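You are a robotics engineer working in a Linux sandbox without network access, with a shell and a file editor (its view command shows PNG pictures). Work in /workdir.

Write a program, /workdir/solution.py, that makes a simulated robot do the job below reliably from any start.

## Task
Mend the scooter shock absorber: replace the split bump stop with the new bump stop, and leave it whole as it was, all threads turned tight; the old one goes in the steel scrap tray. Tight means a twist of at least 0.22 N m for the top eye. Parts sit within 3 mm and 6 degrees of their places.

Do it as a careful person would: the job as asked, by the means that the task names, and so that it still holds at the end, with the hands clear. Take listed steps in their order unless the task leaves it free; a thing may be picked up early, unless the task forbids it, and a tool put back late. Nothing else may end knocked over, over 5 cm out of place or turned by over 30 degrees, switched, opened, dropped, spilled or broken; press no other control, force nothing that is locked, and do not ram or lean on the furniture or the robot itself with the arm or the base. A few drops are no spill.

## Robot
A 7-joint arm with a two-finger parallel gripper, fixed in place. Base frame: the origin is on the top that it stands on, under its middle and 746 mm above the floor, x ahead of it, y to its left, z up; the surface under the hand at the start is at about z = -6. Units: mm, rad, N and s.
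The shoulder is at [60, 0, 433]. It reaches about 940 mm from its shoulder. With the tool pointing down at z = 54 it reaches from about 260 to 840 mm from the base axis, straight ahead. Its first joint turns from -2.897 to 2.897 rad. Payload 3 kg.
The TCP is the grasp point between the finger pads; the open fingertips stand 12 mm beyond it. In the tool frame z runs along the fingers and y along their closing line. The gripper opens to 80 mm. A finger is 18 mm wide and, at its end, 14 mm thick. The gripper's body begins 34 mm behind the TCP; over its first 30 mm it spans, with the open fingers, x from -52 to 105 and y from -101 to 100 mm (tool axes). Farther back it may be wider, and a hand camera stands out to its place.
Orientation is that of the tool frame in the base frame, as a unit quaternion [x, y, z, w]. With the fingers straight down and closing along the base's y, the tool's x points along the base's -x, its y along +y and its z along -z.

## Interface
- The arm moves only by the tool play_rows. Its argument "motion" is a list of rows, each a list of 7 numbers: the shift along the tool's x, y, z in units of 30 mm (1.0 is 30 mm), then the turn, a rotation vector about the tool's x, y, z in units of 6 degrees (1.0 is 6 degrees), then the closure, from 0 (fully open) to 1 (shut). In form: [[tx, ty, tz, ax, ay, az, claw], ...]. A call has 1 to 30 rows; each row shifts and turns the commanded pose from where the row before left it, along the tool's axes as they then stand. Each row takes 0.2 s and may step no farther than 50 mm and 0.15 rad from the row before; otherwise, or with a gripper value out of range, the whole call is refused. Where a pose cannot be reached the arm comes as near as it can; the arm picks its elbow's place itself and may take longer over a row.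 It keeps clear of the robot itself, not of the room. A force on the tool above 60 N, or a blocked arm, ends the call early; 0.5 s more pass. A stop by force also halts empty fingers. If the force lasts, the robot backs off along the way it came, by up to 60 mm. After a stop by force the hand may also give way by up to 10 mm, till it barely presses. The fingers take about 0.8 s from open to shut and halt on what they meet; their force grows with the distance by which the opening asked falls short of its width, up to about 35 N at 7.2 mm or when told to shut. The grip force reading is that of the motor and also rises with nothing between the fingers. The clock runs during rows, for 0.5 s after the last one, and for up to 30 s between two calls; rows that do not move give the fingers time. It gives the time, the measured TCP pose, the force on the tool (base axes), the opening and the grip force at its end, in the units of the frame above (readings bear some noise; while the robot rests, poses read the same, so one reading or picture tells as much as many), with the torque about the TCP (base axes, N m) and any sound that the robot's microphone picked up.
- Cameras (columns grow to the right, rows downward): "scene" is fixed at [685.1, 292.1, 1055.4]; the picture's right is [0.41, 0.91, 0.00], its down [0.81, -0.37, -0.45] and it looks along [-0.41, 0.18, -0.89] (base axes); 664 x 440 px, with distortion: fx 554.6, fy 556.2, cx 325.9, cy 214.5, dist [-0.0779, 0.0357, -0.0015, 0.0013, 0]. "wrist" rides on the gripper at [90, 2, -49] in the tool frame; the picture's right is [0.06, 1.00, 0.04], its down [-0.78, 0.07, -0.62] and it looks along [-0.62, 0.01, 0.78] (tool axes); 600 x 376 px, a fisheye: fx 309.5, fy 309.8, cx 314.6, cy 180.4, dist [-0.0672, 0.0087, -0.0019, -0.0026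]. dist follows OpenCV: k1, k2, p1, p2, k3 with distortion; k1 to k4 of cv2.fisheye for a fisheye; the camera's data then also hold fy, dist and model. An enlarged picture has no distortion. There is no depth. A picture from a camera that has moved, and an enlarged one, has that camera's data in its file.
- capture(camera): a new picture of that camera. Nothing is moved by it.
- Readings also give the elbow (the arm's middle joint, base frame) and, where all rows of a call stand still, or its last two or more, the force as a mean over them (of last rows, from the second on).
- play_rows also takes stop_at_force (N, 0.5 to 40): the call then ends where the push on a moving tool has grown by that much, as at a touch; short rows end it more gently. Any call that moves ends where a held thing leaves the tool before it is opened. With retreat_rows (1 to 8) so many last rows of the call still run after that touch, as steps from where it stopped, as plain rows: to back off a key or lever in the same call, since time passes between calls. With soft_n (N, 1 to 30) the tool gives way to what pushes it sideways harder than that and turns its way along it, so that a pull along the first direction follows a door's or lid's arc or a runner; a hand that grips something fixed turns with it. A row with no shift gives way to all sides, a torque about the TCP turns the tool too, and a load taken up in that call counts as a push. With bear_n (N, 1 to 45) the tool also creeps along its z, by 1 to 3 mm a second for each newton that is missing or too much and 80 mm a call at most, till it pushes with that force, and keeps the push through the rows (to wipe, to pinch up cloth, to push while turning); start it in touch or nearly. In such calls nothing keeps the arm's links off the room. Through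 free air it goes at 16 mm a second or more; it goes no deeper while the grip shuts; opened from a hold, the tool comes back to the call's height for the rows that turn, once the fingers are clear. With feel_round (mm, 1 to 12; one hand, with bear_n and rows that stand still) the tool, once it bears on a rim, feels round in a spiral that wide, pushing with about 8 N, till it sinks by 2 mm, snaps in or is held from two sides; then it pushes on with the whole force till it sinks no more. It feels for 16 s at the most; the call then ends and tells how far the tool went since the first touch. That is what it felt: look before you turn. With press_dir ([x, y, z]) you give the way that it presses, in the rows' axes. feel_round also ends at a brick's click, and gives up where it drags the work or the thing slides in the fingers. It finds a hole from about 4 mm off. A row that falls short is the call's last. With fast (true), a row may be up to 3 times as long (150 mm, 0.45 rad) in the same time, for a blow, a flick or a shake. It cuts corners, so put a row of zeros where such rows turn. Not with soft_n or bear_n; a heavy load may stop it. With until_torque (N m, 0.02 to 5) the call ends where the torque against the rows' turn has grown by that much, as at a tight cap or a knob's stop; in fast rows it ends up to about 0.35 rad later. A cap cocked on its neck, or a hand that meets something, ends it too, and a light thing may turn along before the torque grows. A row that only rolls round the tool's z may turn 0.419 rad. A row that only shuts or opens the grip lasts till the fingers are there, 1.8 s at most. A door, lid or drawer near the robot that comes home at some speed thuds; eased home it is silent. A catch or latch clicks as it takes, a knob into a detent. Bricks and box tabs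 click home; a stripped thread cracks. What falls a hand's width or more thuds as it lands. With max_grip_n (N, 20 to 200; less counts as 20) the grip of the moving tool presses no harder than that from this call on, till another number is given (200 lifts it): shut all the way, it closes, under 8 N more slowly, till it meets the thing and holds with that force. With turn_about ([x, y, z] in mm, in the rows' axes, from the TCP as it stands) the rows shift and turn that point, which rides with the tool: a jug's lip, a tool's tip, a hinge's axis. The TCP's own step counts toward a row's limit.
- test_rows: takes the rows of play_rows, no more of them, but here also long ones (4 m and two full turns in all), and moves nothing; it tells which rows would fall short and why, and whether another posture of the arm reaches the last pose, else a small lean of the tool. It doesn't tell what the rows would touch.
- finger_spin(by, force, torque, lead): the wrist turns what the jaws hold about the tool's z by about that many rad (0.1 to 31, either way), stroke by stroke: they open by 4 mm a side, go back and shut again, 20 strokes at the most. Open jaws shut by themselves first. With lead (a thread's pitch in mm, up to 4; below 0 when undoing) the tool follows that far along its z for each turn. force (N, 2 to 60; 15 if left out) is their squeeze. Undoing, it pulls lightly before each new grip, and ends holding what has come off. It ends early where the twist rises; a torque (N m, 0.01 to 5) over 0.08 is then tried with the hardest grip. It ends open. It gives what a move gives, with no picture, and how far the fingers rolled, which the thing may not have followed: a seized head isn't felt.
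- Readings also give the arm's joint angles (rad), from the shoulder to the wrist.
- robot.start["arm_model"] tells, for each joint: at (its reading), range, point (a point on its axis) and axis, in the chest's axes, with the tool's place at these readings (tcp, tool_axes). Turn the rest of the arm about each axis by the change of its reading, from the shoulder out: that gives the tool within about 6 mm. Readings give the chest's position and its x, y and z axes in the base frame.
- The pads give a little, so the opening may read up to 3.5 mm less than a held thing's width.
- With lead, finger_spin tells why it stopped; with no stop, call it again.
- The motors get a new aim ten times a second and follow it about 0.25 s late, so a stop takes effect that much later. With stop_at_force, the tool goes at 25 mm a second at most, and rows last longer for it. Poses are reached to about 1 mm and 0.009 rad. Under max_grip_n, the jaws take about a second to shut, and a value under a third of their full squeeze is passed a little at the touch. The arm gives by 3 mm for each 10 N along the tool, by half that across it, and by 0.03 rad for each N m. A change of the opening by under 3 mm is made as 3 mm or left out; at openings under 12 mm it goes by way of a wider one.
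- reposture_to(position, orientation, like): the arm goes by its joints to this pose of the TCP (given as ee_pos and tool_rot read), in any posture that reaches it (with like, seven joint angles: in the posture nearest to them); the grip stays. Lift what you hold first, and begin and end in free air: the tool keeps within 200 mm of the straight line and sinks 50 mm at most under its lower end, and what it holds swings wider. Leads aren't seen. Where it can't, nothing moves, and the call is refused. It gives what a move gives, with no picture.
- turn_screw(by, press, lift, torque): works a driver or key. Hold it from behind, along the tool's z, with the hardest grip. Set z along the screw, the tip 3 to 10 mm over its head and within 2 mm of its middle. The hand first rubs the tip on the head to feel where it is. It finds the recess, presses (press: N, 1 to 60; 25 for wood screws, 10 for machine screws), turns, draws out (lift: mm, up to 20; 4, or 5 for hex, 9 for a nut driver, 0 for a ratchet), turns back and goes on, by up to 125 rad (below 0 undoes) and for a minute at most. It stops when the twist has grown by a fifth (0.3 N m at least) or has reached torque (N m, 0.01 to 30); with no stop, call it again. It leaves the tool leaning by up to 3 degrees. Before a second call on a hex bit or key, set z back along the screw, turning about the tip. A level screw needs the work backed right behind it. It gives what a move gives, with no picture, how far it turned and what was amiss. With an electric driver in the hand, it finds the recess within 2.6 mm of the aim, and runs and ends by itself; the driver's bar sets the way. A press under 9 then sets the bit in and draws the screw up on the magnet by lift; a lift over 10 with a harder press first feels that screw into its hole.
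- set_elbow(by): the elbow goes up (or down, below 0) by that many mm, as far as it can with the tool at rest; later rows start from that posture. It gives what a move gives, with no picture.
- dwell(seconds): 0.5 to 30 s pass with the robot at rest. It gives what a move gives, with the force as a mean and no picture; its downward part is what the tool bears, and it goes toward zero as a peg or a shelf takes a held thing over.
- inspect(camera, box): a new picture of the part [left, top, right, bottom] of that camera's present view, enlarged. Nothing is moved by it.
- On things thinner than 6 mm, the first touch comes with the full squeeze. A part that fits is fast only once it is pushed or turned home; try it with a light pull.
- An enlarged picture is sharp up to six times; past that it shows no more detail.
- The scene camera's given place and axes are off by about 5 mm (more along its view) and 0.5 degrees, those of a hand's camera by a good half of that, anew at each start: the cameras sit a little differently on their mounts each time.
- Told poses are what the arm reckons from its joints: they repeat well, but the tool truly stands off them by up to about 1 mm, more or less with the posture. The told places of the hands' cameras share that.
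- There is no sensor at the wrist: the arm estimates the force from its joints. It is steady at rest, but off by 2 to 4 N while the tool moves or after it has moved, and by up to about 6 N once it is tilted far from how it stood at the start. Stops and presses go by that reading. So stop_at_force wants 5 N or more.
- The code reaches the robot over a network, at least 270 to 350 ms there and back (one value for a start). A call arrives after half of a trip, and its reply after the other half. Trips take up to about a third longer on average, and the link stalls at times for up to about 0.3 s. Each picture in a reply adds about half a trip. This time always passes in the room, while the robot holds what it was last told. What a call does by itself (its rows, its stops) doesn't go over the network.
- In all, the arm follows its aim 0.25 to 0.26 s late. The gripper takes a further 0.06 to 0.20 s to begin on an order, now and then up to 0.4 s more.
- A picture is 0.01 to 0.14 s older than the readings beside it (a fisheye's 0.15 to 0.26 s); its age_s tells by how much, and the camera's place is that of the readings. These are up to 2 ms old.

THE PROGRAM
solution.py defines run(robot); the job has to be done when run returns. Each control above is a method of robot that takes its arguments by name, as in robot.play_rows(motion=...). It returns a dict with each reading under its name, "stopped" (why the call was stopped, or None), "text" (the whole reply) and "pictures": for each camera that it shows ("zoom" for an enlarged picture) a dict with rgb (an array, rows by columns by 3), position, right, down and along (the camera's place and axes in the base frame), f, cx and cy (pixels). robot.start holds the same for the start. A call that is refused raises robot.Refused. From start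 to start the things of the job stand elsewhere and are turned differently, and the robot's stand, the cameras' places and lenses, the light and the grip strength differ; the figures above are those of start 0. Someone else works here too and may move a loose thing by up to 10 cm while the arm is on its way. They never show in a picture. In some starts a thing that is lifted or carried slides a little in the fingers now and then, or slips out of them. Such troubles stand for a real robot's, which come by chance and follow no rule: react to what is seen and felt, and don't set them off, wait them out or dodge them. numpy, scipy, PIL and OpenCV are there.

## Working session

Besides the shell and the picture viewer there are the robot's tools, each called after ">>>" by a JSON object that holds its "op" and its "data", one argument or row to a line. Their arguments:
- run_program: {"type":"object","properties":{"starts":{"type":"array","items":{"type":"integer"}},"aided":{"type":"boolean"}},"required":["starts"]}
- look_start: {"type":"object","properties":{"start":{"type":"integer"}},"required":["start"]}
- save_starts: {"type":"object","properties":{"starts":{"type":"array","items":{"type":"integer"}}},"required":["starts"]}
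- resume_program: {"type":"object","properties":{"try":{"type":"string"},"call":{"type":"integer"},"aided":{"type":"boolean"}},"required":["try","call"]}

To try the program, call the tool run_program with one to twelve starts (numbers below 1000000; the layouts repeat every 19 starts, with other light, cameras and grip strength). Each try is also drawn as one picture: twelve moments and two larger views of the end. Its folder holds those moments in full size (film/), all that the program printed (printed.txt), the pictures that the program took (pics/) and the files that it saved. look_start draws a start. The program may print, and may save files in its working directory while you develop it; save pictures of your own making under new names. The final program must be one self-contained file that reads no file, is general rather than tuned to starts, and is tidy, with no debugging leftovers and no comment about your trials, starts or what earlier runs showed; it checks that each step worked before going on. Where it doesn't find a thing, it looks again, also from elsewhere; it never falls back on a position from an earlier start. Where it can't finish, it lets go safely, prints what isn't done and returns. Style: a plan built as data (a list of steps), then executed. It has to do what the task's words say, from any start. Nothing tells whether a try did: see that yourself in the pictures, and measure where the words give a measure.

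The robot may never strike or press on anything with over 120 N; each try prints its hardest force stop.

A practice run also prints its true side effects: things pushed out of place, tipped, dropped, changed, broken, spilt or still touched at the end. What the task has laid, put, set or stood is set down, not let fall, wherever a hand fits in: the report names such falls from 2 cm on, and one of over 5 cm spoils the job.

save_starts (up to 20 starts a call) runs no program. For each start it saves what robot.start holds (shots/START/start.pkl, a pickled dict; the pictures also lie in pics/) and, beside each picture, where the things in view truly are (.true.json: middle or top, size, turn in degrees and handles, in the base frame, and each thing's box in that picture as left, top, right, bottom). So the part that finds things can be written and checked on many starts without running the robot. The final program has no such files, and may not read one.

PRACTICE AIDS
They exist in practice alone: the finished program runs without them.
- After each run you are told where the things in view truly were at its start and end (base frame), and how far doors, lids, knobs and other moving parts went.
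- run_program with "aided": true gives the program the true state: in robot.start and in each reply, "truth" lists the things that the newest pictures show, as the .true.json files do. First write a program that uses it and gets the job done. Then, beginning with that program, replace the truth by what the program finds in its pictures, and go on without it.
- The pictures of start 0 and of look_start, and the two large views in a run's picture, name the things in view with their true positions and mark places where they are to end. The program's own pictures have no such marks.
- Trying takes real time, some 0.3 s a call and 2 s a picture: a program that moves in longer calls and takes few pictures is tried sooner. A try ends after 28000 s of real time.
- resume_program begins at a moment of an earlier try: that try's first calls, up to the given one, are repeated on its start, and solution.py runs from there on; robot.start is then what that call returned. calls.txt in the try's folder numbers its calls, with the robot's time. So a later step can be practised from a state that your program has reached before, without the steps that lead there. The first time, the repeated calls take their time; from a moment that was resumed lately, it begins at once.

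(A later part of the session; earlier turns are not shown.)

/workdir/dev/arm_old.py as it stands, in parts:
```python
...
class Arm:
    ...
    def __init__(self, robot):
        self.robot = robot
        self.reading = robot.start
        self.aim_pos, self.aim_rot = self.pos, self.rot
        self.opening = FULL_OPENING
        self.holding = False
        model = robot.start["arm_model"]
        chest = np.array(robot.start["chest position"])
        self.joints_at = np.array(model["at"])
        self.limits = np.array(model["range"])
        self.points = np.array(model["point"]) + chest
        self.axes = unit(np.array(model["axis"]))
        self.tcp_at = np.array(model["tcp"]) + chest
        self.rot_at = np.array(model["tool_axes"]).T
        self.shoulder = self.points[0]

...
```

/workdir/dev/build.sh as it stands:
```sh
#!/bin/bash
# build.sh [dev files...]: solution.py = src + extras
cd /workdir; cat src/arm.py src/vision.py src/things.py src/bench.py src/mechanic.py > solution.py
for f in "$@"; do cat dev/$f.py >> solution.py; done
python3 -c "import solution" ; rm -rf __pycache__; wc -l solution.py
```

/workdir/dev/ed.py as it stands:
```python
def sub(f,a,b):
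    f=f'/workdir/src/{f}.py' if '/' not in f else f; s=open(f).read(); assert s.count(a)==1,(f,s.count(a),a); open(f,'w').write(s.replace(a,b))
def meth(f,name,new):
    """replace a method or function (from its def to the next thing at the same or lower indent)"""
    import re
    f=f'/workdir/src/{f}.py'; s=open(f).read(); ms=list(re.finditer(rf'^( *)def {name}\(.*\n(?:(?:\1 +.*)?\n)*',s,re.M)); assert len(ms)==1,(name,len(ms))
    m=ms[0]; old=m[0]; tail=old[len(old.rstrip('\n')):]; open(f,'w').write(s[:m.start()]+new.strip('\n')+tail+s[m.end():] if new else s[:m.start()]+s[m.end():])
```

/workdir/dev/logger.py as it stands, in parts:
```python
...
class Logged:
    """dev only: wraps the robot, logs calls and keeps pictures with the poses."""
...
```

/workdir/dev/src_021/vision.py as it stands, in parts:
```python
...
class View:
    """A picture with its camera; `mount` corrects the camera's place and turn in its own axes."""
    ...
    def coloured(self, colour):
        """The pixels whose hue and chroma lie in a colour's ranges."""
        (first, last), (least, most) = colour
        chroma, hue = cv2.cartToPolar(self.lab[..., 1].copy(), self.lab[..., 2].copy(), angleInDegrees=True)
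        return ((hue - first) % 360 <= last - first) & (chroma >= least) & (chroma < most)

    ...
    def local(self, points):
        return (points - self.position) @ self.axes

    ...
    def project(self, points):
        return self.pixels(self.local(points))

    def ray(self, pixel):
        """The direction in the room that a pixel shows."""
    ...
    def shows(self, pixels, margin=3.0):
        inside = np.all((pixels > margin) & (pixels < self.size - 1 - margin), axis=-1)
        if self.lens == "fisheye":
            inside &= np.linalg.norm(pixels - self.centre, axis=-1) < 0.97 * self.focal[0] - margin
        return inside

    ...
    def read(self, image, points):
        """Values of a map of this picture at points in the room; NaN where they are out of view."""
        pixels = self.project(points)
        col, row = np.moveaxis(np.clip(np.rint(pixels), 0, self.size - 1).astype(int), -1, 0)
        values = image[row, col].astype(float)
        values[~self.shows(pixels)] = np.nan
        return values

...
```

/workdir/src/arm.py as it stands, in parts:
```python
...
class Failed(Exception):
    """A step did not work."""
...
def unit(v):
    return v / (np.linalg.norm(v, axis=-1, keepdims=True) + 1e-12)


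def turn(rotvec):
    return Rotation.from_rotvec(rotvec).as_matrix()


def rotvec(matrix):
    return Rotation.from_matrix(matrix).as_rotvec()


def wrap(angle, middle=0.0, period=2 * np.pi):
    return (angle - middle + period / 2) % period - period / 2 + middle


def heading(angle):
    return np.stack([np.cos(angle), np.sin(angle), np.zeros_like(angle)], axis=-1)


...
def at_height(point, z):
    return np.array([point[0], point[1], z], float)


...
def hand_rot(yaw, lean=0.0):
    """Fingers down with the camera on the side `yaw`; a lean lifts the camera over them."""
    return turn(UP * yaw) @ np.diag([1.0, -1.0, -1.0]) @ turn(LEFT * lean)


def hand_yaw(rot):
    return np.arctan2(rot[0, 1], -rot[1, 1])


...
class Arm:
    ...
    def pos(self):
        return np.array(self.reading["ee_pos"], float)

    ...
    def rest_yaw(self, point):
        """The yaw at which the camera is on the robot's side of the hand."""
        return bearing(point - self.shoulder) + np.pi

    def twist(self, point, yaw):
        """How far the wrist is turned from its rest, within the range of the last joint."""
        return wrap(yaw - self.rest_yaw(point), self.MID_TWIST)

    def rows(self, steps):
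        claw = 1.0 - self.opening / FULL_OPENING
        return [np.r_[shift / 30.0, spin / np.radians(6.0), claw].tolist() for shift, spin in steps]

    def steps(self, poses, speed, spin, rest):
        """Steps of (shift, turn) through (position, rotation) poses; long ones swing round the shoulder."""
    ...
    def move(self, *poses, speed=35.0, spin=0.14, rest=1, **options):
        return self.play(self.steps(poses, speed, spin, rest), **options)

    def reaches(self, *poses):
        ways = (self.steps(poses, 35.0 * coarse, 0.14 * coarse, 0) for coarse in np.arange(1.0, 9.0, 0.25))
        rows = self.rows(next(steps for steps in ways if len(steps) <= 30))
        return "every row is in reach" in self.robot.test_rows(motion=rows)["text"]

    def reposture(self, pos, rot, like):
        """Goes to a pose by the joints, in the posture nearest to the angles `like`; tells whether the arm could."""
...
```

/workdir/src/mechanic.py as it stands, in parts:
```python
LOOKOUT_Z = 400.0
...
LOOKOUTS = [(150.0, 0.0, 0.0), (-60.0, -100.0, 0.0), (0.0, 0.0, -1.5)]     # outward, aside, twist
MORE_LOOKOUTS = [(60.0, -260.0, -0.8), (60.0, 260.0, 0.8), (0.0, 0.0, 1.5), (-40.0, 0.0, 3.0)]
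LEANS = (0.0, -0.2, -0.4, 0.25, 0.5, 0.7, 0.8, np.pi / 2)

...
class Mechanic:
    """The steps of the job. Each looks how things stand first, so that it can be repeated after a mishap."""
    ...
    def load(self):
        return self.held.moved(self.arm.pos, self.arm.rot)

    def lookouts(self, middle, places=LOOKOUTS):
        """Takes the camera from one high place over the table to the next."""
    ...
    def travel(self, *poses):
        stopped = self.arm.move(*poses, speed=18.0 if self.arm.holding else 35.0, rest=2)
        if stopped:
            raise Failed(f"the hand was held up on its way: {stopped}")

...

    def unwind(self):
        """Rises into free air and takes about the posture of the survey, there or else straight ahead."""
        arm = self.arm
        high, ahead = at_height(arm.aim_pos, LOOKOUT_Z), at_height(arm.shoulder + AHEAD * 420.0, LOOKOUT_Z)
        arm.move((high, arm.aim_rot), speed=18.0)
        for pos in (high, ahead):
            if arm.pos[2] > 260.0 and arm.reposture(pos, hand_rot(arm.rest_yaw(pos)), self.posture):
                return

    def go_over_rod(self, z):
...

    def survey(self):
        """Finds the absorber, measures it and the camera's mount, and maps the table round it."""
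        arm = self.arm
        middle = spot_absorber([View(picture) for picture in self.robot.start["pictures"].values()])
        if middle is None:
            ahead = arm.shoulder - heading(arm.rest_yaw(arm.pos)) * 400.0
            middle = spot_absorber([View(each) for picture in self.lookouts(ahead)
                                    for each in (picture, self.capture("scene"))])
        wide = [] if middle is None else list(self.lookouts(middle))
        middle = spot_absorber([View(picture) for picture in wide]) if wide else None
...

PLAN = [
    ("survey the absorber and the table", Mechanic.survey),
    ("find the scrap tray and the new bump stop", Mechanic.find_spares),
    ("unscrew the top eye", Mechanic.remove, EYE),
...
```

```bash
cd /workdir && cat runs/031_*/log.txt | cut -c1-260
```

```text
start [-136.9  386.8  484.9] [0.735, -0.88, 1.007, 2.278, 0.714, 1.47, 1.436] [-147.1, -93.1, 668.2] 
rest,go 28 would fall short: row 21, 22, 23, 24, 25
rest+down,go 28 would fall short: row 21, 22, 23, 24, 25
down,go 16 would fall short: row 6, 10, 11, 12, 13,
elbow [-136.8  386.8  484.9] [0.735, -0.88, 1.007, 2.278, 0.714, 1.47, 1.436] [-147.1, -93.1, 668.2] REACH
['chest position: [-0.1, 0.1, 433.0]', 'chest axes: [[1.0, 0.0, 0.0], [0.0, 1.0, 0.0], [0.0, 0.0, 1.0]]']
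go 13 would fall short: row 5, 6, 7, 8, 9, 10,
lookout [-51.  479.2 451.3] [-0.129, -1.424, 1.105, 2.037, 1.279, 2.1, 0.342] [-234.9, 112.1, 516.0] REACH
lookout [-49.2 478.1 451.1] [-0.124, -1.424, 1.101, 2.049, 1.279, 2.091, 0.33] [-236.0, 111.0, 516.2] REACH
lookout [-47.6 478.1 450.3] [-0.131, -1.417, 1.107, 2.042, 1.274, 2.096, 0.328] [-233.9, 113.1, 518.1] REACH
start [-159.   378.2  476. ] [0.887, -0.757, 0.984, 2.299, 0.623, 1.372, 1.574] [-109.1, -99.1, 694.2] 
rest,go 29 would fall short: row 21, 22, 23, 24, 25
rest+down,go 29 would fall short: row 22, 23, 24, 25, 26
down,go 17 would fall short: row 7, 11, 12, 13, 14,
elbow [-159.   378.3  476.1] [0.934, -0.714, 0.958, 2.304, 0.581, 1.344, 1.609] [-96.1, -97.2, 702.8] REACH
['chest position: [0.0, 0.0, 432.9]', 'chest axes: [[1.0, 0.0, 0.0], [0.0, 1.0, 0.0], [0.0, 0.0, 1.0]]']
go 14 would fall short: row 6, 7, 8, 9, 10, 11
lookout [-90.4 456.6 452.6] [0.03, -1.429, 1.087, 2.112, 1.265, 2.032, 0.548] [-249.0, 64.0, 515.1] REACH
lookout [-39.7 455.3 445.4] [-0.124, -1.51, 1.059, 2.121, 1.29, 2.164, 0.257] [-241.8, 109.9, 492.0] REACH
lookout [-38.8 454.8 445.1] [-0.124, -1.511, 1.059, 2.122, 1.288, 2.162, 0.257] [-241.8, 109.9, 492.0] REACH
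```

```bash
cd /workdir && cat > dev/probe.py <<'E'


def run(robot):
    m = Mechanic(robot); arm = m.arm; f = open('log.txt', 'w')
    def say(*a): print(*a, file=f, flush=True)
    def test(tag, *poses):
        st = arm.steps(poses, 35., .14, 0)[:30]
        t = robot.test_rows(motion=arm.rows(st))['text']
        say('   ', tag, len(st), 'OK' if 'every row is in reach' in t else t.replace('\n', ' ')[:40])
    def state(tag): say(tag, arm.pos.round(), np.round(arm.joints, 2).tolist(), np.round(arm.reading['elbow']), [l[:150] for l in arm.reading['text'].split('\n') if 'reach' in l or 'elbow ' in l])
    def elbow(by):
        try: arm.reading = robot.set_elbow(by=by); state(f'elbow{by}')
        except robot.Refused as e: say('refused', e)
    def repo(p, r):
        ok = arm.reposture(p, r, [float(wrap(arm.rest_yaw(p) - np.pi)), -0.3, 0., 2.4, 0., 1.0, float(-arm.twist(p, hand_yaw(r)))]); state(f'repo {ok}')
    state('start')
    p, r = arm.pos, arm.rot; y = arm.rest_yaw(p); goal = at_height(arm.shoulder + heading(1.35) * 580, 400), hand_rot(1.35 + np.pi, .5)
    if abs(p[0] + 159) < 1:
        repo(p, r); test('go', goal); repo(at_height(p, 400), hand_rot(y)); test('go', goal)
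        arm.move((at_height(p, 400), hand_rot(y))); state('rest'); repo(at_height(p, 400), hand_rot(y)); test('go', goal)
    else:
        elbow(20); elbow(20); test('go', goal)
        arm.move((at_height(p, 400), r)); state('down'); elbow(30); elbow(150); test('go', goal)
        arm.move((at_height(p, 400), hand_rot(y))); state('rest'); elbow(30); elbow(150); test('go', goal)
    for _ in m.lookouts(np.array([120., 425, 0])): state('lookout')
E
dev/build.sh probe
```

```text
1449 solution.py
```

>>> {"op": "run_program", "data": {
  "starts": [7078,332],
  "aided": true
}}

```text
start 7078: the program ran to its end; ended at 14 s after 13 calls; force stops 0; side effects: none; picture: runs/032_start7078/film.png
truly, at the start (base frame, mm): spring seat middle [146.0, 421.0, 57.0], turned 51.0 degrees; new bump stop middle [99.0, 514.0, 3.0], turned -153.0 degrees; dust sleeve middle [146.0, 421.0, 95.0], turned 51.0 degrees; coil spring middle [146.0, 421.0, 99.0], turned 51.0 degrees; top plate middle [146.0, 421.0, 141.0], turned 51.0 degrees; top eye middle [146.0, 421.0, 169.0], turned 51.0 degrees; scrap top [228.0, 568.0, -2.0], turned -173.0 degrees
truly, at the end (base frame, mm): spring seat middle [146.0, 421.0, 57.0], turned 51.0 degrees; new bump stop middle [99.0, 514.0, 3.0], turned -153.0 degrees; coil spring middle [146.0, 421.0, 99.0], turned 51.0 degrees; top plate middle [146.0, 421.0, 141.0], turned 51.0 degrees; top eye middle [146.0, 421.0, 169.0], turned 51.0 degrees; scrap top [228.0, 568.0, -2.0], turned -173.0 degrees; leaflet middle [-89.0, 622.0, 130.0], turned 39.0 degrees

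start 332: the program ran to its end; ended at 21 s after 17 calls; force stops 0; side effects: none; picture: runs/032_start332/film.png
truly, at the start (base frame, mm): spring seat middle [105.0, 429.0, 61.0], turned 50.0 degrees; new bump stop middle [100.0, 572.0, 4.0], turned -43.0 degrees; dust sleeve middle [105.0, 429.0, 100.0], turned 50.0 degrees; coil spring middle [105.0, 429.0, 104.0], turned 50.0 degrees; top plate middle [105.0, 429.0, 148.0], turned 50.0 degrees; top eye middle [105.0, 429.0, 177.0], turned 50.0 degrees; scrap top [328.0, 579.0, -1.0], turned -154.0 degrees
truly, at the end (base frame, mm): spring seat middle [105.0, 429.0, 61.0], turned 50.0 degrees; new bump stop middle [100.0, 572.0, 4.0], turned -43.0 degrees; dust sleeve middle [105.0, 429.0, 100.0], turned 50.0 degrees; coil spring middle [105.0, 429.0, 104.0], turned 50.0 degrees; top plate middle [105.0, 429.0, 148.0], turned 50.0 degrees; top eye middle [105.0, 429.0, 177.0], turned 50.0 degrees; scrap top [328.0, 579.0, -1.0], turned -154.0 degrees; leaflet middle [-61.0, 594.0, 139.0], turned 49.0 degrees
```

```bash
cd /workdir && cat runs/032_*/log.txt | cut -c1-260
```

```text
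start [-137.  387.  485.] [0.74, -0.88, 1.01, 2.28, 0.71, 1.47, 1.44] [-147.  -93.  668.] []
elbow20 [-137.  387.  485.] [0.74, -0.88, 1.01, 2.28, 0.71, 1.47, 1.44] [-147.  -93.  668.] []
elbow20 [-137.  387.  485.] [0.74, -0.88, 1.01, 2.28, 0.71, 1.47, 1.44] [-147.  -93.  668.] []
    go 13 would fall short: row 5, 6, 7, 8, 9, 10,
down [-137.  387.  400.] [0.7, -0.9, 1.17, 2.42, 0.84, 1.31, 1.39] [-163.  -90.  654.] []
elbow30 [-137.  387.  400.] [0.7, -0.9, 1.17, 2.42, 0.84, 1.31, 1.39] [-163.  -90.  654.] ['out of reach, approached as far as the arm can: row 1']
elbow150 [-137.  387.  400.] [0.7, -0.9, 1.17, 2.42, 0.84, 1.31, 1.39] [-163.  -90.  654.] ['out of reach, approached as far as the arm can: row 1']
    go 13 would fall short: row 3, 7, 8, 9, 10, 11
rest [-137.  387.  400.] [0.71, -0.88, 1.16, 2.42, 0.83, 1.3, -0.65] [-158.  -89.  659.] []
elbow30 [-136.  387.  400.] [0.71, -0.88, 1.16, 2.42, 0.83, 1.3, -0.64] [-158.  -89.  659.] ['out of reach, approached as far as the arm can: row 1']
elbow150 [-137.  387.  400.] [0.71, -0.88, 1.16, 2.42, 0.83, 1.3, -0.64] [-158.  -89.  659.] ['out of reach, approached as far as the arm can: row 1']
    go 13 would fall short: row 6, 7, 8, 9, 10, 11
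lookout [-41. 487. 399.] [-0.06, -1.28, 1.31, 2.01, 1.04, 1.83, -0.79] [-231.   96.  545.] ["out of reach, approached as far as the arm can: row 5 (row 5: the arm would meet the robot's body; short by 6.0 mm and 0.017 rad)"]
lookout [-38. 486. 401.] [-0.06, -1.28, 1.3, 2.01, 1.03, 1.83, -0.78] [-231.   96.  545.] ["out of reach, approached as far as the arm can: row 4 (row 4: the arm would meet the robot's body; short by 29.0 mm and 0.035 rad)"]
lookout [-38. 486. 401.] [-0.07, -1.3, 1.29, 2.0, 1.05, 1.86, -0.79] [-233.  100.  538.] ["out of reach, approached as far as the arm can: row 4 (row 4: the arm would meet the robot's body; short by 12.0 mm and 0.14 rad)"]
start [-159.  378.  476.] [0.89, -0.76, 0.98, 2.3, 0.62, 1.37, 1.57] [-109.  -99.  694.] []
repo False [-159.  378.  476.] [0.89, -0.76, 0.98, 2.3, 0.62, 1.37, 1.57] [-109.  -99.  694.] []
    go 14 would fall short: row 6, 7, 8, 9, 10, 11
repo False [-159.  378.  476.] [0.89, -0.76, 0.98, 2.3, 0.62, 1.37, 1.57] [-109.  -99.  694.] []
    go 14 would fall short: row 6, 7, 8, 9, 10, 11
rest [-159.  378.  399.] [0.83, -0.76, 1.14, 2.42, 0.73, 1.21, -0.57] [-126.  -92.  685.] []
repo False [-159.  378.  399.] [0.83, -0.76, 1.14, 2.42, 0.73, 1.21, -0.57] [-126.  -92.  685.] []
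    go 14 would fall short: row 7, 8, 9, 10, 11, 1
lookout [-50. 489. 399.] [-0.05, -1.25, 1.32, 1.99, 1.02, 1.83, -0.77] [-230.   95.  550.] ["out of reach, approached as far as the arm can: row 6 (row 6: the arm would meet the robot's body; short by 16.0 mm and 0.035 rad)"]
lookout [-49. 489. 400.] [-0.05, -1.26, 1.32, 1.99, 1.02, 1.83, -0.77] [-230.   94.  550.] ["out of reach, approached as far as the arm can: row 4 (row 4: the arm would meet the robot's body; short by 32.0 mm and 0.035 rad)"]
lookout [-48. 489. 400.] [-0.06, -1.28, 1.31, 1.98, 1.04, 1.86, -0.78] [-231.   98.  543.] ["out of reach, approached as far as the arm can: row 4 (row 4: the arm would meet the robot's body; short by 12.0 mm and 0.122 rad)"]
```

```bash
cd /workdir && python3 - <<'E'
import pickle,numpy as np,glob,cv2,sys
src=''.join(open(f'src/{n}.py').read() for n in('arm','vision')); exec(src)
best=[]
for f in glob.glob('shots/*/start.pkl'):
    s=pickle.load(open(f,'rb')); v=View(s['pictures']['scene'])
    zs=np.arange(0,1200,25.); P=np.c_[zs*0-200,zs*0+150,zs]; ok=v.shows(v.project(P))&(v.local(P)[:,2]>0)
    best.append((zs[ok].max() if ok.any() else 0,f))
best.sort(reverse=True); print(best[:4])
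cv2.imwrite('dev/b.png',np.hstack([cv2.resize(pickle.load(open(f,'rb'))['pictures']['scene']['rgb'][...,::-1],(500,331),interpolation=cv2.INTER_AREA) for _,f in best[:3]]))
s=pickle.load(open('runs/024_start7078/start.pk','rb')); M=s['arm_model']
def fk(q):
    T=np.eye(4); pts=[]
    for a,p,ax,qq in zip(M['at'],M['point'],M['axis'],q):
        pts.append((T@np.r_[p,1])[:3]+[0,0,433]); R=turn(np.array(ax)*(qq-a)); S=np.eye(4); S[:3,:3]=R; S[:3,3]=p-R@p; T=T@S
    return (T@np.r_[M['tcp'],1])[:3]+[0,0,433],T[:3,:3],np.array(pts)
np.set_printoptions(precision=2,suppress=True,linewidth=160)
for q in ([0.887,-0.757,0.984,2.299,0.623,1.372,1.574],[0.934,-0.714,0.958,2.304,0.581,1.344,1.609],[0.37,-1.351,0.972,2.37,1.381,2.014,1.14],[0.03,-1.454,1.072,2.129,1.269,2.044,0.581],[0.735,-0.88,1.007,2.278,0.714,1.47,1.436],[0.7,-0.9,1.17,2.42,0.84,1.31,1.39],[-0.06,-1.28,1.31,2.01,1.04,1.83,-0.79],[1.7,-0.2,0.3,2.2,0.1,1.1,2.0],[1.4,-0.4,0.5,2.4,0.2,1.1,1.7]):
    p,R,pts=fk(q); print(p.round(),pts[3].round(),pts[5].round(),((pts[3]+pts[5])/2).round())
def J(q):
    p,R,_=fk(q); return np.array([np.r_[(fk(q+d)[0]-p)/1000,rotvec(fk(q+d)[1]@R.T)]*1e4 for d in np.eye(7)*1e-4]).T
q=np.array(s['joint angles'])
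for i in range(20):
    q=q+np.linalg.pinv(J(q))@[.01,0,0,0,0,0]
    if i%5==4: print('minnorm',fk(q)[0].round(),q)
E
```

```text
[(np.float64(750.0), 'shots/3/start.pkl'), (np.float64(700.0), 'shots/295/start.pkl'), (np.float64(700.0), 'shots/281/start.pkl'), (np.float64(625.0), 'shots/211/start.pkl')]
[-159.  378.  476.] [-109.  -99.  694.] [-159.  290.  683.] [-134.   96.  689.]
[-159.  378.  476.] [-96. -97. 703.] [-156.  290.  683.] [-126.   96.  693.]
[-159.  378.  476.] [-243.  -44.  547.] [-105.  299.  680.] [-174.  127.  614.]
[-87. 452. 453.] [-251.   63.  509.] [-108.  392.  669.] [-180.  228.  589.]
[-137.  386.  485.] [-147.  -93.  668.] [-148.  299.  692.] [-147.  103.  680.]
[-135.  386.  398.] [-163.  -88.  655.] [-152.  301.  606.] [-157.  106.  630.]
[-38. 487. 398.] [-231.   97.  544.] [-96. 460. 613.] [-164.  278.  579.]
[-160.  448.  466.] [ 34.  11. 758.] [-119.  362.  670.] [-42. 187. 714.]
[-97. 407. 446.] [ 11. -49. 752.] [-81. 320. 652.] [-35. 135. 702.]
minnorm [-109.  377.  475.] [ 0.89 -0.77  0.9   2.37  0.59  1.37  1.48]
minnorm [-59. 377. 475.] [ 0.87 -0.78  0.82  2.42  0.55  1.36  1.39]
minnorm [-10. 376. 475.] [ 0.84 -0.77  0.75  2.46  0.51  1.34  1.29]
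minnorm [ 40. 375. 475.] [ 0.79 -0.75  0.68  2.48  0.46  1.32  1.21]
```

View /workdir/dev/b.png

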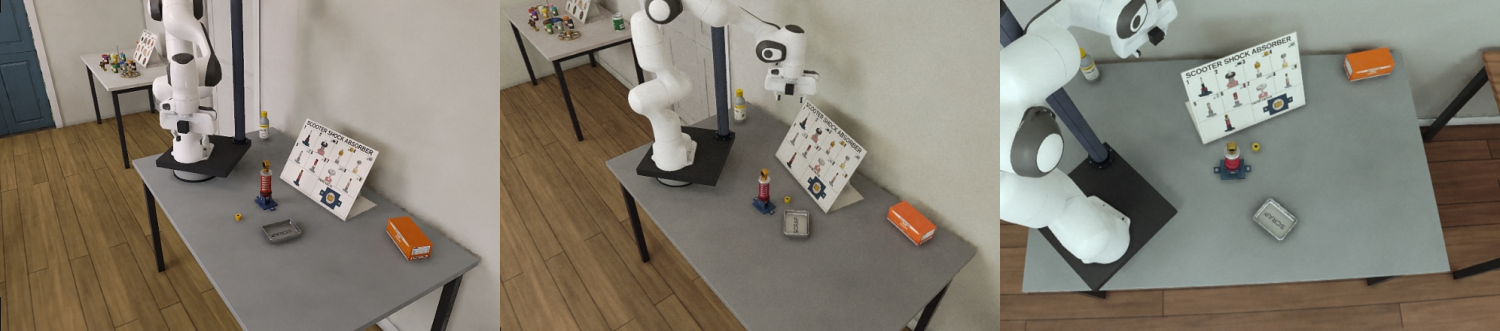

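```bash
cd /workdir && cat > dev/post.py <<'E'
import pickle,numpy as np,glob,cv2,sys
src=''.join(open(f'/workdir/src/{n}.py').read() for n in('arm','vision')); exec(src)
s=pickle.load(open('/workdir/runs/024_start7078/start.pk','rb')); M=s['arm_model']
def fk(q):
    T=np.eye(4); pts=[]
    for a,p,ax,qq in zip(M['at'],M['point'],M['axis'],q):
        pts.append((T@np.r_[p,1])[:3]+[0,0,433]); R=turn(np.array(ax)*(qq-a)); S=np.eye(4); S[:3,:3]=R; S[:3,3]=p-R@p; T=T@S
    return (T@np.r_[M['tcp'],1])[:3]+[0,0,433],T[:3,:3],np.array(pts)
E
cd dev && python3 - <<'E'
from post import *
ims=[]
for n in (7078,332,389,218,238,34,294,281,295):
    st=s if n==7078 else pickle.load(open(f'../shots/{n}/start.pkl','rb'))
    v=View(st['pictures']['scene']); im=st['pictures']['scene']['rgb'][...,::-1].copy()
    for x in (-150,-100,-50,0):
        for y in (100,150,200):
            cv2.circle(im,tuple(v.project(np.array([x,y,100.])).astype(int)),2,(0,0,255) if (x,y)==(-100,150) else (0,255,0),-1)
    p,R,pts=fk(st['joint angles']); P=np.vstack([np.linspace(a,b,8) for a,b in zip([pts[1],pts[3],pts[5],pts[6]],[pts[3],pts[5],pts[6],p])])
    cv2.polylines(im,[v.project(P).astype(np.int32)],False,(255,0,255),2); cv2.putText(im,str(n),(500,420),0,1,(0,255,0),2)
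    ims.append(cv2.resize(im,(500,331),interpolation=cv2.INTER_AREA))
cv2.imwrite('b.png',np.vstack([np.hstack(ims[i:i+3]) for i in (0,3,6)]))
E
```

```text
(no output)
```

View /workdir/dev/b.png

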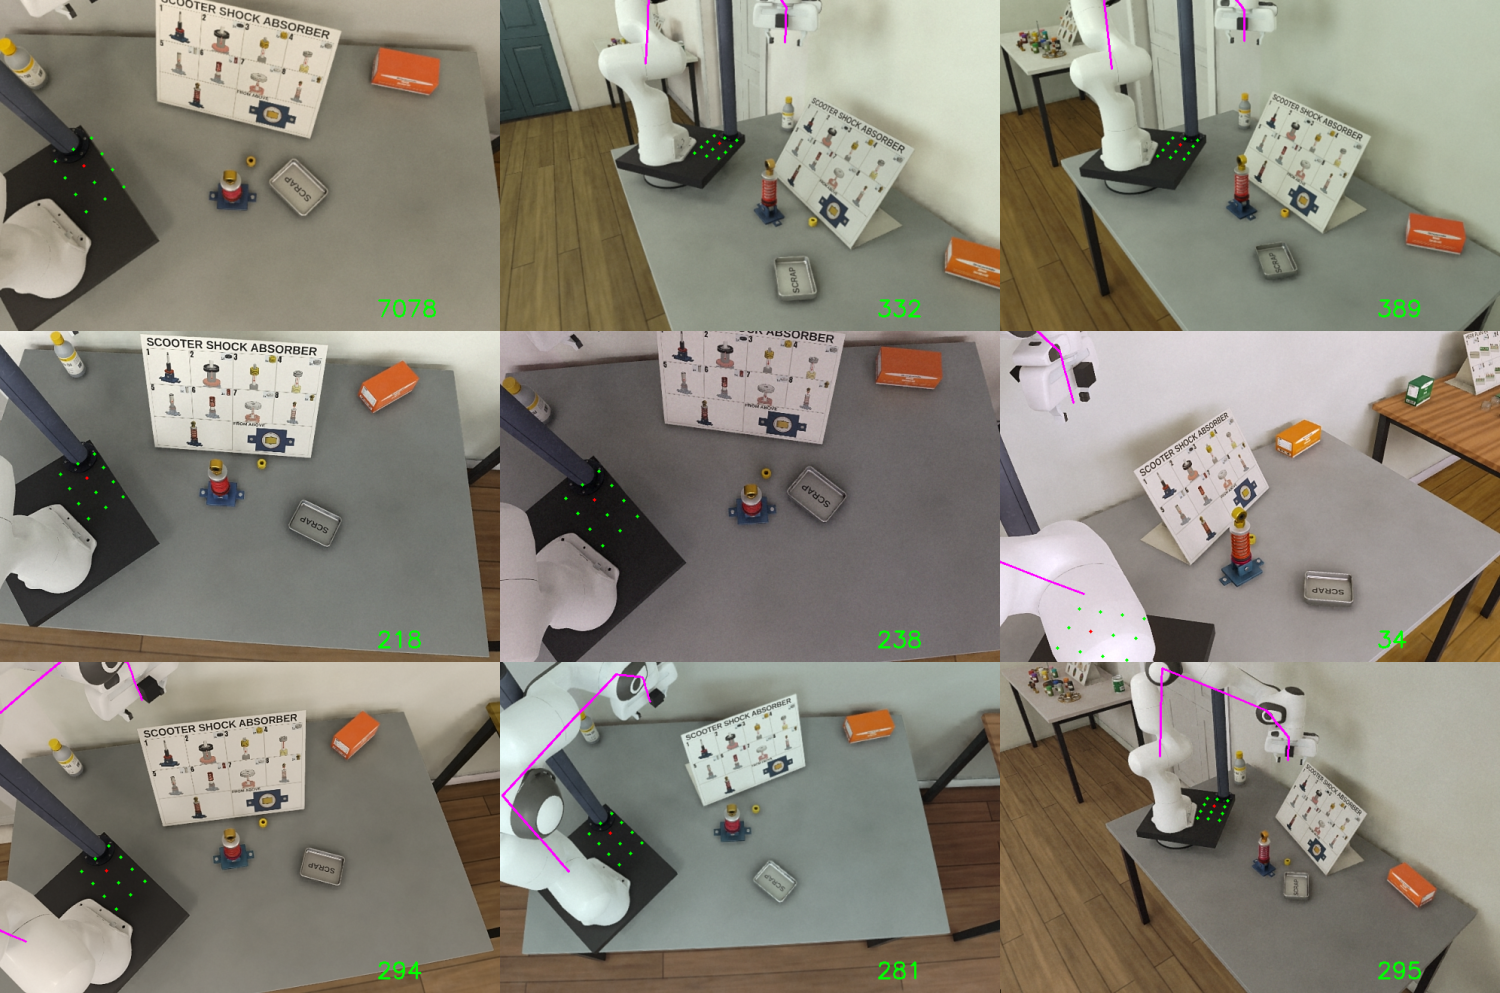

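```bash
cd /workdir/dev && python3 - <<'E'
from post import *
X,Y=np.meshgrid(np.arange(-300,0,4.),np.arange(50,260,4.),indexing='ij'); S=0; V=[]
for f in sorted(glob.glob('../shots/*/start.pkl')):
    st=pickle.load(open(f,'rb'))
    for c in ('scene','wrist'):
        v=View(st['pictures'][c]); mask=v.coloured(((230,310),(4,25)))&(v.lab[...,0]<45); V.append((f,c,v,mask))
        P=np.stack([np.stack([X,Y,X*0+z],-1) for z in (150,250,350,450)]); S=S+np.nansum(v.read(mask,P),axis=0)
w=S>0.93*S.max(); x,y=X[w].mean(),Y[w].mean(); print('post',x,y,'extent',np.ptp(X[w]),np.ptp(Y[w]))
for z in range(100,1000,50):
    r=np.array([v.read(m,np.array([[x,y,z]]))[0] for _,_,v,m in V]); print(z,f'{int(np.nansum(r))}/{np.isfinite(r).sum()}',end='; ')
print()
def side(q):
    p,R,pts=fk(q); a,b=pts[3],pts[5]; d=unit((b-a)[:2]); t=np.clip(((x,y)-a[:2])@d/np.linalg.norm((b-a)[:2]),0,1); c=a+(b-a)*t; return round(float((c[:2]-(x,y))@[d[1],-d[0]])),round(c[2])
for q in ([0.887,-0.757,0.984,2.299,0.623,1.372,1.574],[0.934,-0.714,0.958,2.304,0.581,1.344,1.609],[0.37,-1.351,0.972,2.37,1.381,2.014,1.14],[0.03,-1.454,1.072,2.129,1.269,2.044,0.581],[-0.131,-1.559,1.03,2.136,1.318,2.192,0.326],[0.735,-0.88,1.007,2.278,0.714,1.47,1.436],[0.7,-0.9,1.17,2.42,0.84,1.31,1.39],[-0.06,-1.28,1.31,2.01,1.04,1.83,-0.79],[1.7,-0.2,0.3,2.2,0.1,1.1,2.0]): print(side(q),end=' ')
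E
python3 - <<'E'
import cv2,glob,numpy as np
fs=[sorted(glob.glob(f'/workdir/runs/{r}/film/*'))[i] for r,i in (('029_start332',0),('029_start332',-1),('029_start389',-1))]
cv2.imwrite('/workdir/dev/b.png',np.hstack([cv2.resize(cv2.imread(f)[:250,100:480],(500,329)) for f in fs]))
E
```

```text
post -148.44444444444446 167.1851851851852 extent 20.0 24.0
100 34/100; 150 84/98; 200 77/94; 250 68/82; 300 53/69; 350 49/63; 400 41/52; 450 31/39; 500 22/26; 550 14/20; 600 5/9; 650 1/5; 700 0/3; 750 1/2; 800 0/0; 850 0/0; 900 0/0; 950 0/0; 
(5, 686) (12, 689) (-9, 630) (-53, 570) (-52, 532) (1, 684) (-7, 623) (-53, 561) (105, 709) 
```

View /workdir/dev/b.png

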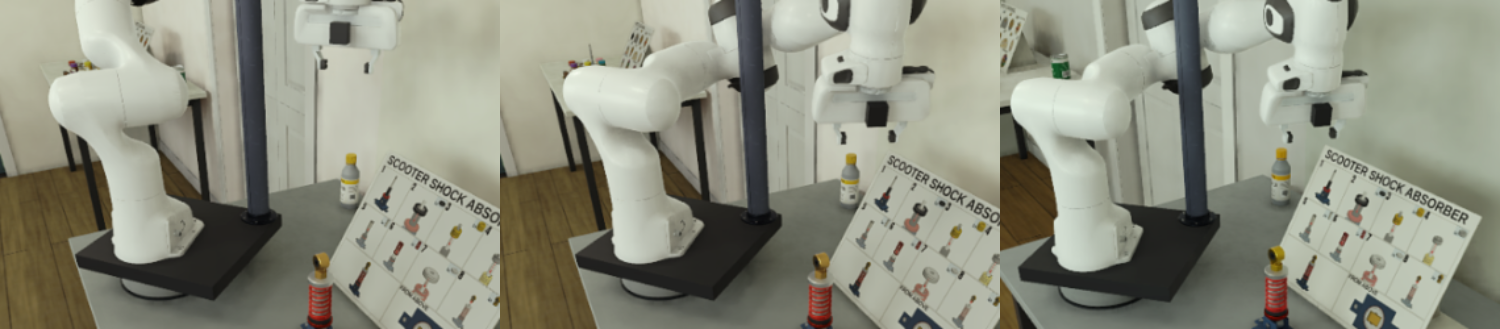

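```bash
cd /workdir/dev; python3 - <<'E'
from post import *
np.set_printoptions(precision=2,suppress=True,linewidth=160)
def ground(n,px):
    st=s if n==7078 else pickle.load(open(f'../shots/{n}/start.pkl','rb')); v=View(st['pictures']['scene']); r=v.ray(np.array(px)*664/500); return (v.position-r*(v.position[2]+5)/r[2])[:2]
for n,a,b in ((7078,(70,44),(470,41)),(218,(30,19),(430,19)),(294,(30,64),(395,48)),(34,(90,177),(290,100))):
    A,B=ground(n,a),ground(n,b); d=unit(B-A); nn=np.array([-d[1],d[0]]); print(n,A,B,'normal',nn,'dist',round(nn@A))
post=np.array([-145,167.]); wall=np.array([-.75,.66])
def report(q):
    p,R,pts=fk(q); T=R@np.array(M['tool_axes']).T
    H=p+np.array([[x,y,z] for x,y,z in [(0,101,-40),(0,-101,-40),(0,101,-100),(0,-101,-100),(0,50,-70),(0,-50,-70),(115,0,-60),(-52,0,-70),(0,55,12),(0,-55,12)]])@T.T
    d=lambda P:round(np.linalg.norm(np.atleast_2d(P)[:,:2]-post,axis=1).min())
    print(np.round(q,2),'tcp',p.round(),'wrist',pts[5].round(),'post: fore',d(np.linspace(pts[3],pts[5],20)),'wrist',d(pts[5]),'j7',d(pts[6]),'hand',d(H),'wall',round(max((H[:,:2]@wall).max(),(pts[:,:2]@wall).max()+100)))
q0=np.array(s['joint angles']); print(np.round(fk(q0)[1]@np.array(M['tool_axes']).T,2).tolist(),M['tool_axes'])
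q1=q0+[0,0,0,-.35,0,0,0]; q2=q1+[.9,0,0,0,0,0,0]; q3=np.array([2.8,-1.1,.2,2.7,0,2.2,1.57]); q4=np.array([.8,-1.1,0,2.7,0,2.2,0])
for a,b in ((q0,q1),(q1,q2),(q2,q3),(q3,q4)):
    for q in np.linspace(a,b,5)[:-1]: report(q)
E
```

```text
7078 [-503.86  284.38] [ 177.33 1233.35] normal [-0.81  0.58] dist 575
218 [-684.37  203.97] [  95.93 1255.32] normal [-0.8  0.6] dist 671
294 [-798.63  300.22] [ 168.51 1245.02] normal [-0.7   0.72] dist 773
34 [-373.35  644.09] [ 202.91 1223.28] normal [-0.71  0.71] dist 719
[[-1.0, -0.0, 0.0], [-0.0, 1.0, -0.0], [-0.0, -0.0, -1.0]] [[-1.0, 0.0004, -0.0007], [0.0004, 1.0, -0.0007], [0.0006, -0.0007, -1.0]]
[ 0.89 -0.76  0.98  2.3   0.62  1.37  1.57] tcp [-159.  378.  476.] wrist [-159.  290.  683.] post: fore 2 wrist 124 j7 212 hand 111 wall 469
[ 0.89 -0.76  0.98  2.21  0.62  1.37  1.57] tcp [-185.  389.  511.] wrist [-178.  287.  711.] post: fore 12 wrist 125 j7 219 hand 119 wall 490
[ 0.89 -0.76  0.98  2.12  0.62  1.37  1.57] tcp [-212.  396.  546.] wrist [-197.  281.  739.] post: fore 25 wrist 125 j7 225 hand 128 wall 509
[ 0.89 -0.76  0.98  2.04  0.62  1.37  1.57] tcp [-238.  400.  583.] wrist [-215.  272.  767.] post: fore 39 wrist 126 j7 230 hand 136 wall 525
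[ 0.89 -0.76  0.98  1.95  0.62  1.37  1.57] tcp [-264.  399.  620.] wrist [-233.  260.  794.] post: fore 53 wrist 128 j7 234 hand 144 wall 538
[ 1.11 -0.76  0.98  1.95  0.62  1.37  1.57] tcp [-345.  317.  620.] wrist [-283.  188.  794.] post: fore 107 wrist 140 j7 225 hand 152 wall 546
[ 1.34 -0.76  0.98  1.95  0.62  1.37  1.57] tcp [-405.  219.  620.] wrist [-317.  107.  794.] post: fore 164 wrist 182 j7 244 hand 190 wall 532
[ 1.56 -0.76  0.98  1.95  0.62  1.37  1.57] tcp [-442.  109.  620.] wrist [-331.   20.  794.] post: fore 224 wrist 237 j7 285 hand 243 wall 489
[ 1.79 -0.76  0.98  1.95  0.62  1.37  1.57] tcp [-454.   -6.  620.] wrist [-326.  -67.  794.] post: fore 281 wrist 296 j7 338 hand 299 wall 420
[ 2.04 -0.84  0.79  2.14  0.47  1.58  1.57] tcp [-345.  -12.  591.] wrist [-260.  -75.  790.] post: fore 267 wrist 268 j7 275 hand 225 wall 344
[ 2.29 -0.93  0.59  2.32  0.31  1.79  1.57] tcp [-232.  -12.  565.] wrist [-193.  -66.  779.] post: fore 238 wrist 238 j7 214 hand 158 wall 275
[ 2.55 -1.01  0.4   2.51  0.16  1.99  1.57] tcp [-123.   -5.  534.] wrist [-135.  -43.  756.] post: fore 210 wrist 210 j7 174 hand 126 wall 219
[ 2.8  -1.1   0.2   2.7   0.    2.2   1.57] tcp [-26.   9. 502.] wrist [-92. -13. 715.] post: fore 188 wrist 188 j7 166 hand 127 wall 174
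[ 2.3  -1.1   0.15  2.7   0.    2.2   1.18] tcp [ -8.  53. 503.] wrist [-69.  73. 718.] post: fore 121 wrist 121 j7 117 hand 51 wall 203
[ 1.8  -1.1   0.1   2.7   0.    2.2   0.78] tcp [ 31.  80. 503.] wrist [ -3. 130. 720.] post: fore 146 wrist 146 j7 155 hand 73 wall 189
[ 1.3  -1.1   0.05  2.7   0.    2.2   0.39] tcp [ 78.  83. 503.] wrist [ 83. 141. 721.] post: fore 227 wrist 229 j7 236 hand 146 wall 131
```

```bash
cd /workdir/dev && python3 - <<'E'
from ed import *
meth('mechanic','unwind','''
    def unwind(self):
        """Rises into free air, turns the fingers down and takes about the posture of the survey."""
        arm = self.arm
        high = at_height(arm.aim_pos, LOOKOUT_Z)
        arm.move((high, arm.aim_rot), speed=18.0)
        if arm.pos[2] > 260.0:
            arm.reposture(high, hand_rot(arm.rest_yaw(high)), self.posture)
''')
sub('arm','''    def rows(self, steps):
''','''    def pose_at(self, joints):
        """The hand's position and rotation at these joint angles."""
        model = self.robot.start["arm_model"]
        pos, rot = np.array(model["tcp"]), np.transpose(model["tool_axes"])
        for i in reversed(range(len(joints))):
            spin = turn(np.multiply(model["axis"][i], joints[i] - model["at"][i]))
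            pos, rot = model["point"][i] + spin @ (pos - model["point"][i]), spin @ rot
        return pos + self.robot.start["chest position"], rot

    def rows(self, steps):
''')
sub('mechanic','''LEANS = (''','''TUCKED_POSTURES = [[2.8, -1.1, 0.3, 2.7, 0.0, 2.2, 1.57], [2.8, -1.1, 0.3, 2.7, 0.0, 2.2, 0.0],
                   [0.8, -1.1, 0.0, 2.7, 0.0, 2.2, 0.0]]    # from behind to the front, with the hand drawn in
LEANS = (''')
sub('mechanic','''    def survey(self):
''','''    def free_arm(self):
        """An arm that is hooked round the post on its stand swings off it backward and passes it tucked in."""
        arm = self.arm
        front, back = (at_height(arm.shoulder + 520.0 * heading(swing), arm.pos[2]) for swing in (0.8, 3.05))
        if arm.pos[0] > 0.0 or arm.reaches((front, hand_rot(arm.rest_yaw(front)))):
            return
        self.travel((back, hand_rot(arm.rest_yaw(back) - 1.9)))
        for joints in TUCKED_POSTURES:
            if not arm.reposture(*arm.pose_at(joints), joints):
                raise Failed("the arm does not get past the post on its stand")
        self.posture = arm.joints

    def survey(self):
''')
sub('mechanic','''PLAN = [
''','''PLAN = [
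    ("make sure that the arm is free to come forward", Mechanic.free_arm),
''')
E
cat > probe.py <<'E'


def run(robot):
    m = Mechanic(Logged(robot)); arm = m.arm
    def state(tag): print(tag, arm.pos.round(), np.round(arm.joints, 1).tolist(), [l[:150] for l in arm.reading['text'].split('\n') if 'reach' in l])
    try: m.free_arm()
    except Failed as e: print(e)
    state('freed')
    for _ in m.lookouts(np.array([120., 425, 0]), LOOKOUTS[:1]): state('lookout')
E
cd ..; dev/build.sh logger probe
```

```text
1495 solution.py
```

>>> {"op": "run_program", "data": {
  "starts": [7078,332,218],
  "aided": true
}}

```text
start 7078: the program ran to its end; ended at 21 s after 7 calls; force stops 0; side effects: none; picture: runs/033_start7078/film.png
truly, at the start (base frame, mm): spring seat middle [146.0, 421.0, 57.0], turned 51.0 degrees; new bump stop middle [99.0, 514.0, 3.0], turned -153.0 degrees; dust sleeve middle [146.0, 421.0, 95.0], turned 51.0 degrees; coil spring middle [146.0, 421.0, 99.0], turned 51.0 degrees; top plate middle [146.0, 421.0, 141.0], turned 51.0 degrees; top eye middle [146.0, 421.0, 169.0], turned 51.0 degrees; scrap top [228.0, 568.0, -2.0], turned -173.0 degrees
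truly, at the end (base frame, mm): spring seat middle [146.0, 421.0, 57.0], turned 51.0 degrees; new bump stop middle [99.0, 514.0, 3.0], turned -153.0 degrees; coil spring middle [146.0, 421.0, 99.0], turned 51.0 degrees; top plate middle [146.0, 421.0, 141.0], turned 51.0 degrees; top eye middle [146.0, 421.0, 169.0], turned 51.0 degrees; scrap top [228.0, 568.0, -2.0], turned -173.0 degrees; leaflet middle [-89.0, 622.0, 130.0], turned 39.0 degrees; steel scrap tray middle [228.0, 568.0, 6.0], turned -173.0 degrees
freed [119.  61. 504.] [0.8, -1.1, 0.0, 2.7, 0.0, 2.2, 0.0] []
lookout [141. 574. 400.] [1.2, 0.5, 0.3, 1.5, -0.1, 1.7, 0.1] []

start 332: the program ran to its end; ended at 21 s after 7 calls; force stops 0; side effects: none; picture: runs/033_start332/film.png
truly, at the start (base frame, mm): spring seat middle [105.0, 429.0, 61.0], turned 50.0 degrees; new bump stop middle [100.0, 572.0, 4.0], turned -43.0 degrees; dust sleeve middle [105.0, 429.0, 100.0], turned 50.0 degrees; coil spring middle [105.0, 429.0, 104.0], turned 50.0 degrees; top plate middle [105.0, 429.0, 148.0], turned 50.0 degrees; top eye middle [105.0, 429.0, 177.0], turned 50.0 degrees; scrap top [328.0, 579.0, -1.0], turned -154.0 degrees
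truly, at the end (base frame, mm): spring seat middle [105.0, 429.0, 61.0], turned 50.0 degrees; new bump stop middle [100.0, 572.0, 4.0], turned -43.0 degrees; dust sleeve middle [105.0, 429.0, 100.0], turned 50.0 degrees; coil spring middle [105.0, 429.0, 104.0], turned 50.0 degrees; top plate middle [105.0, 429.0, 148.0], turned 50.0 degrees; top eye middle [105.0, 429.0, 177.0], turned 50.0 degrees; scrap top [328.0, 579.0, -1.0], turned -154.0 degrees; leaflet middle [-61.0, 594.0, 139.0], turned 49.0 degrees; steel scrap tray middle [328.0, 579.0, 7.0], turned -154.0 degrees
freed [119.  61. 504.] [0.8, -1.1, 0.0, 2.7, 0.0, 2.2, -0.0] []
lookout [142. 574. 400.] [1.2, 0.5, 0.3, 1.5, -0.1, 1.7, 0.1] []

start 218: the program ran to its end; ended at 21 s after 7 calls; force stops 0; side effects: none; picture: runs/033_start218/film.png
truly, at the start (base frame, mm): spring seat middle [105.0, 429.0, 61.0], turned 50.0 degrees; new bump stop middle [100.0, 572.0, 4.0], turned -43.0 degrees; dust sleeve middle [105.0, 429.0, 100.0], turned 50.0 degrees; coil spring middle [105.0, 429.0, 104.0], turned 50.0 degrees; top plate middle [105.0, 429.0, 148.0], turned 50.0 degrees; top eye middle [105.0, 429.0, 177.0], turned 50.0 degrees; scrap top [328.0, 579.0, -1.0], turned -154.0 degrees
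truly, at the end (base frame, mm): spring seat middle [105.0, 429.0, 61.0], turned 50.0 degrees; new bump stop middle [100.0, 572.0, 4.0], turned -43.0 degrees; coil spring middle [105.0, 429.0, 104.0], turned 50.0 degrees; top plate middle [105.0, 429.0, 148.0], turned 50.0 degrees; top eye middle [105.0, 429.0, 177.0], turned 50.0 degrees; scrap top [328.0, 579.0, -1.0], turned -154.0 degrees; leaflet middle [-61.0, 594.0, 139.0], turned 49.0 degrees; steel scrap tray middle [328.0, 579.0, 7.0], turned -154.0 degrees
freed [119.  61. 504.] [0.8, -1.1, -0.0, 2.7, 0.0, 2.2, -0.0] []
lookout [141. 573. 400.] [1.2, 0.5, 0.3, 1.5, -0.1, 1.7, 0.1] []
```

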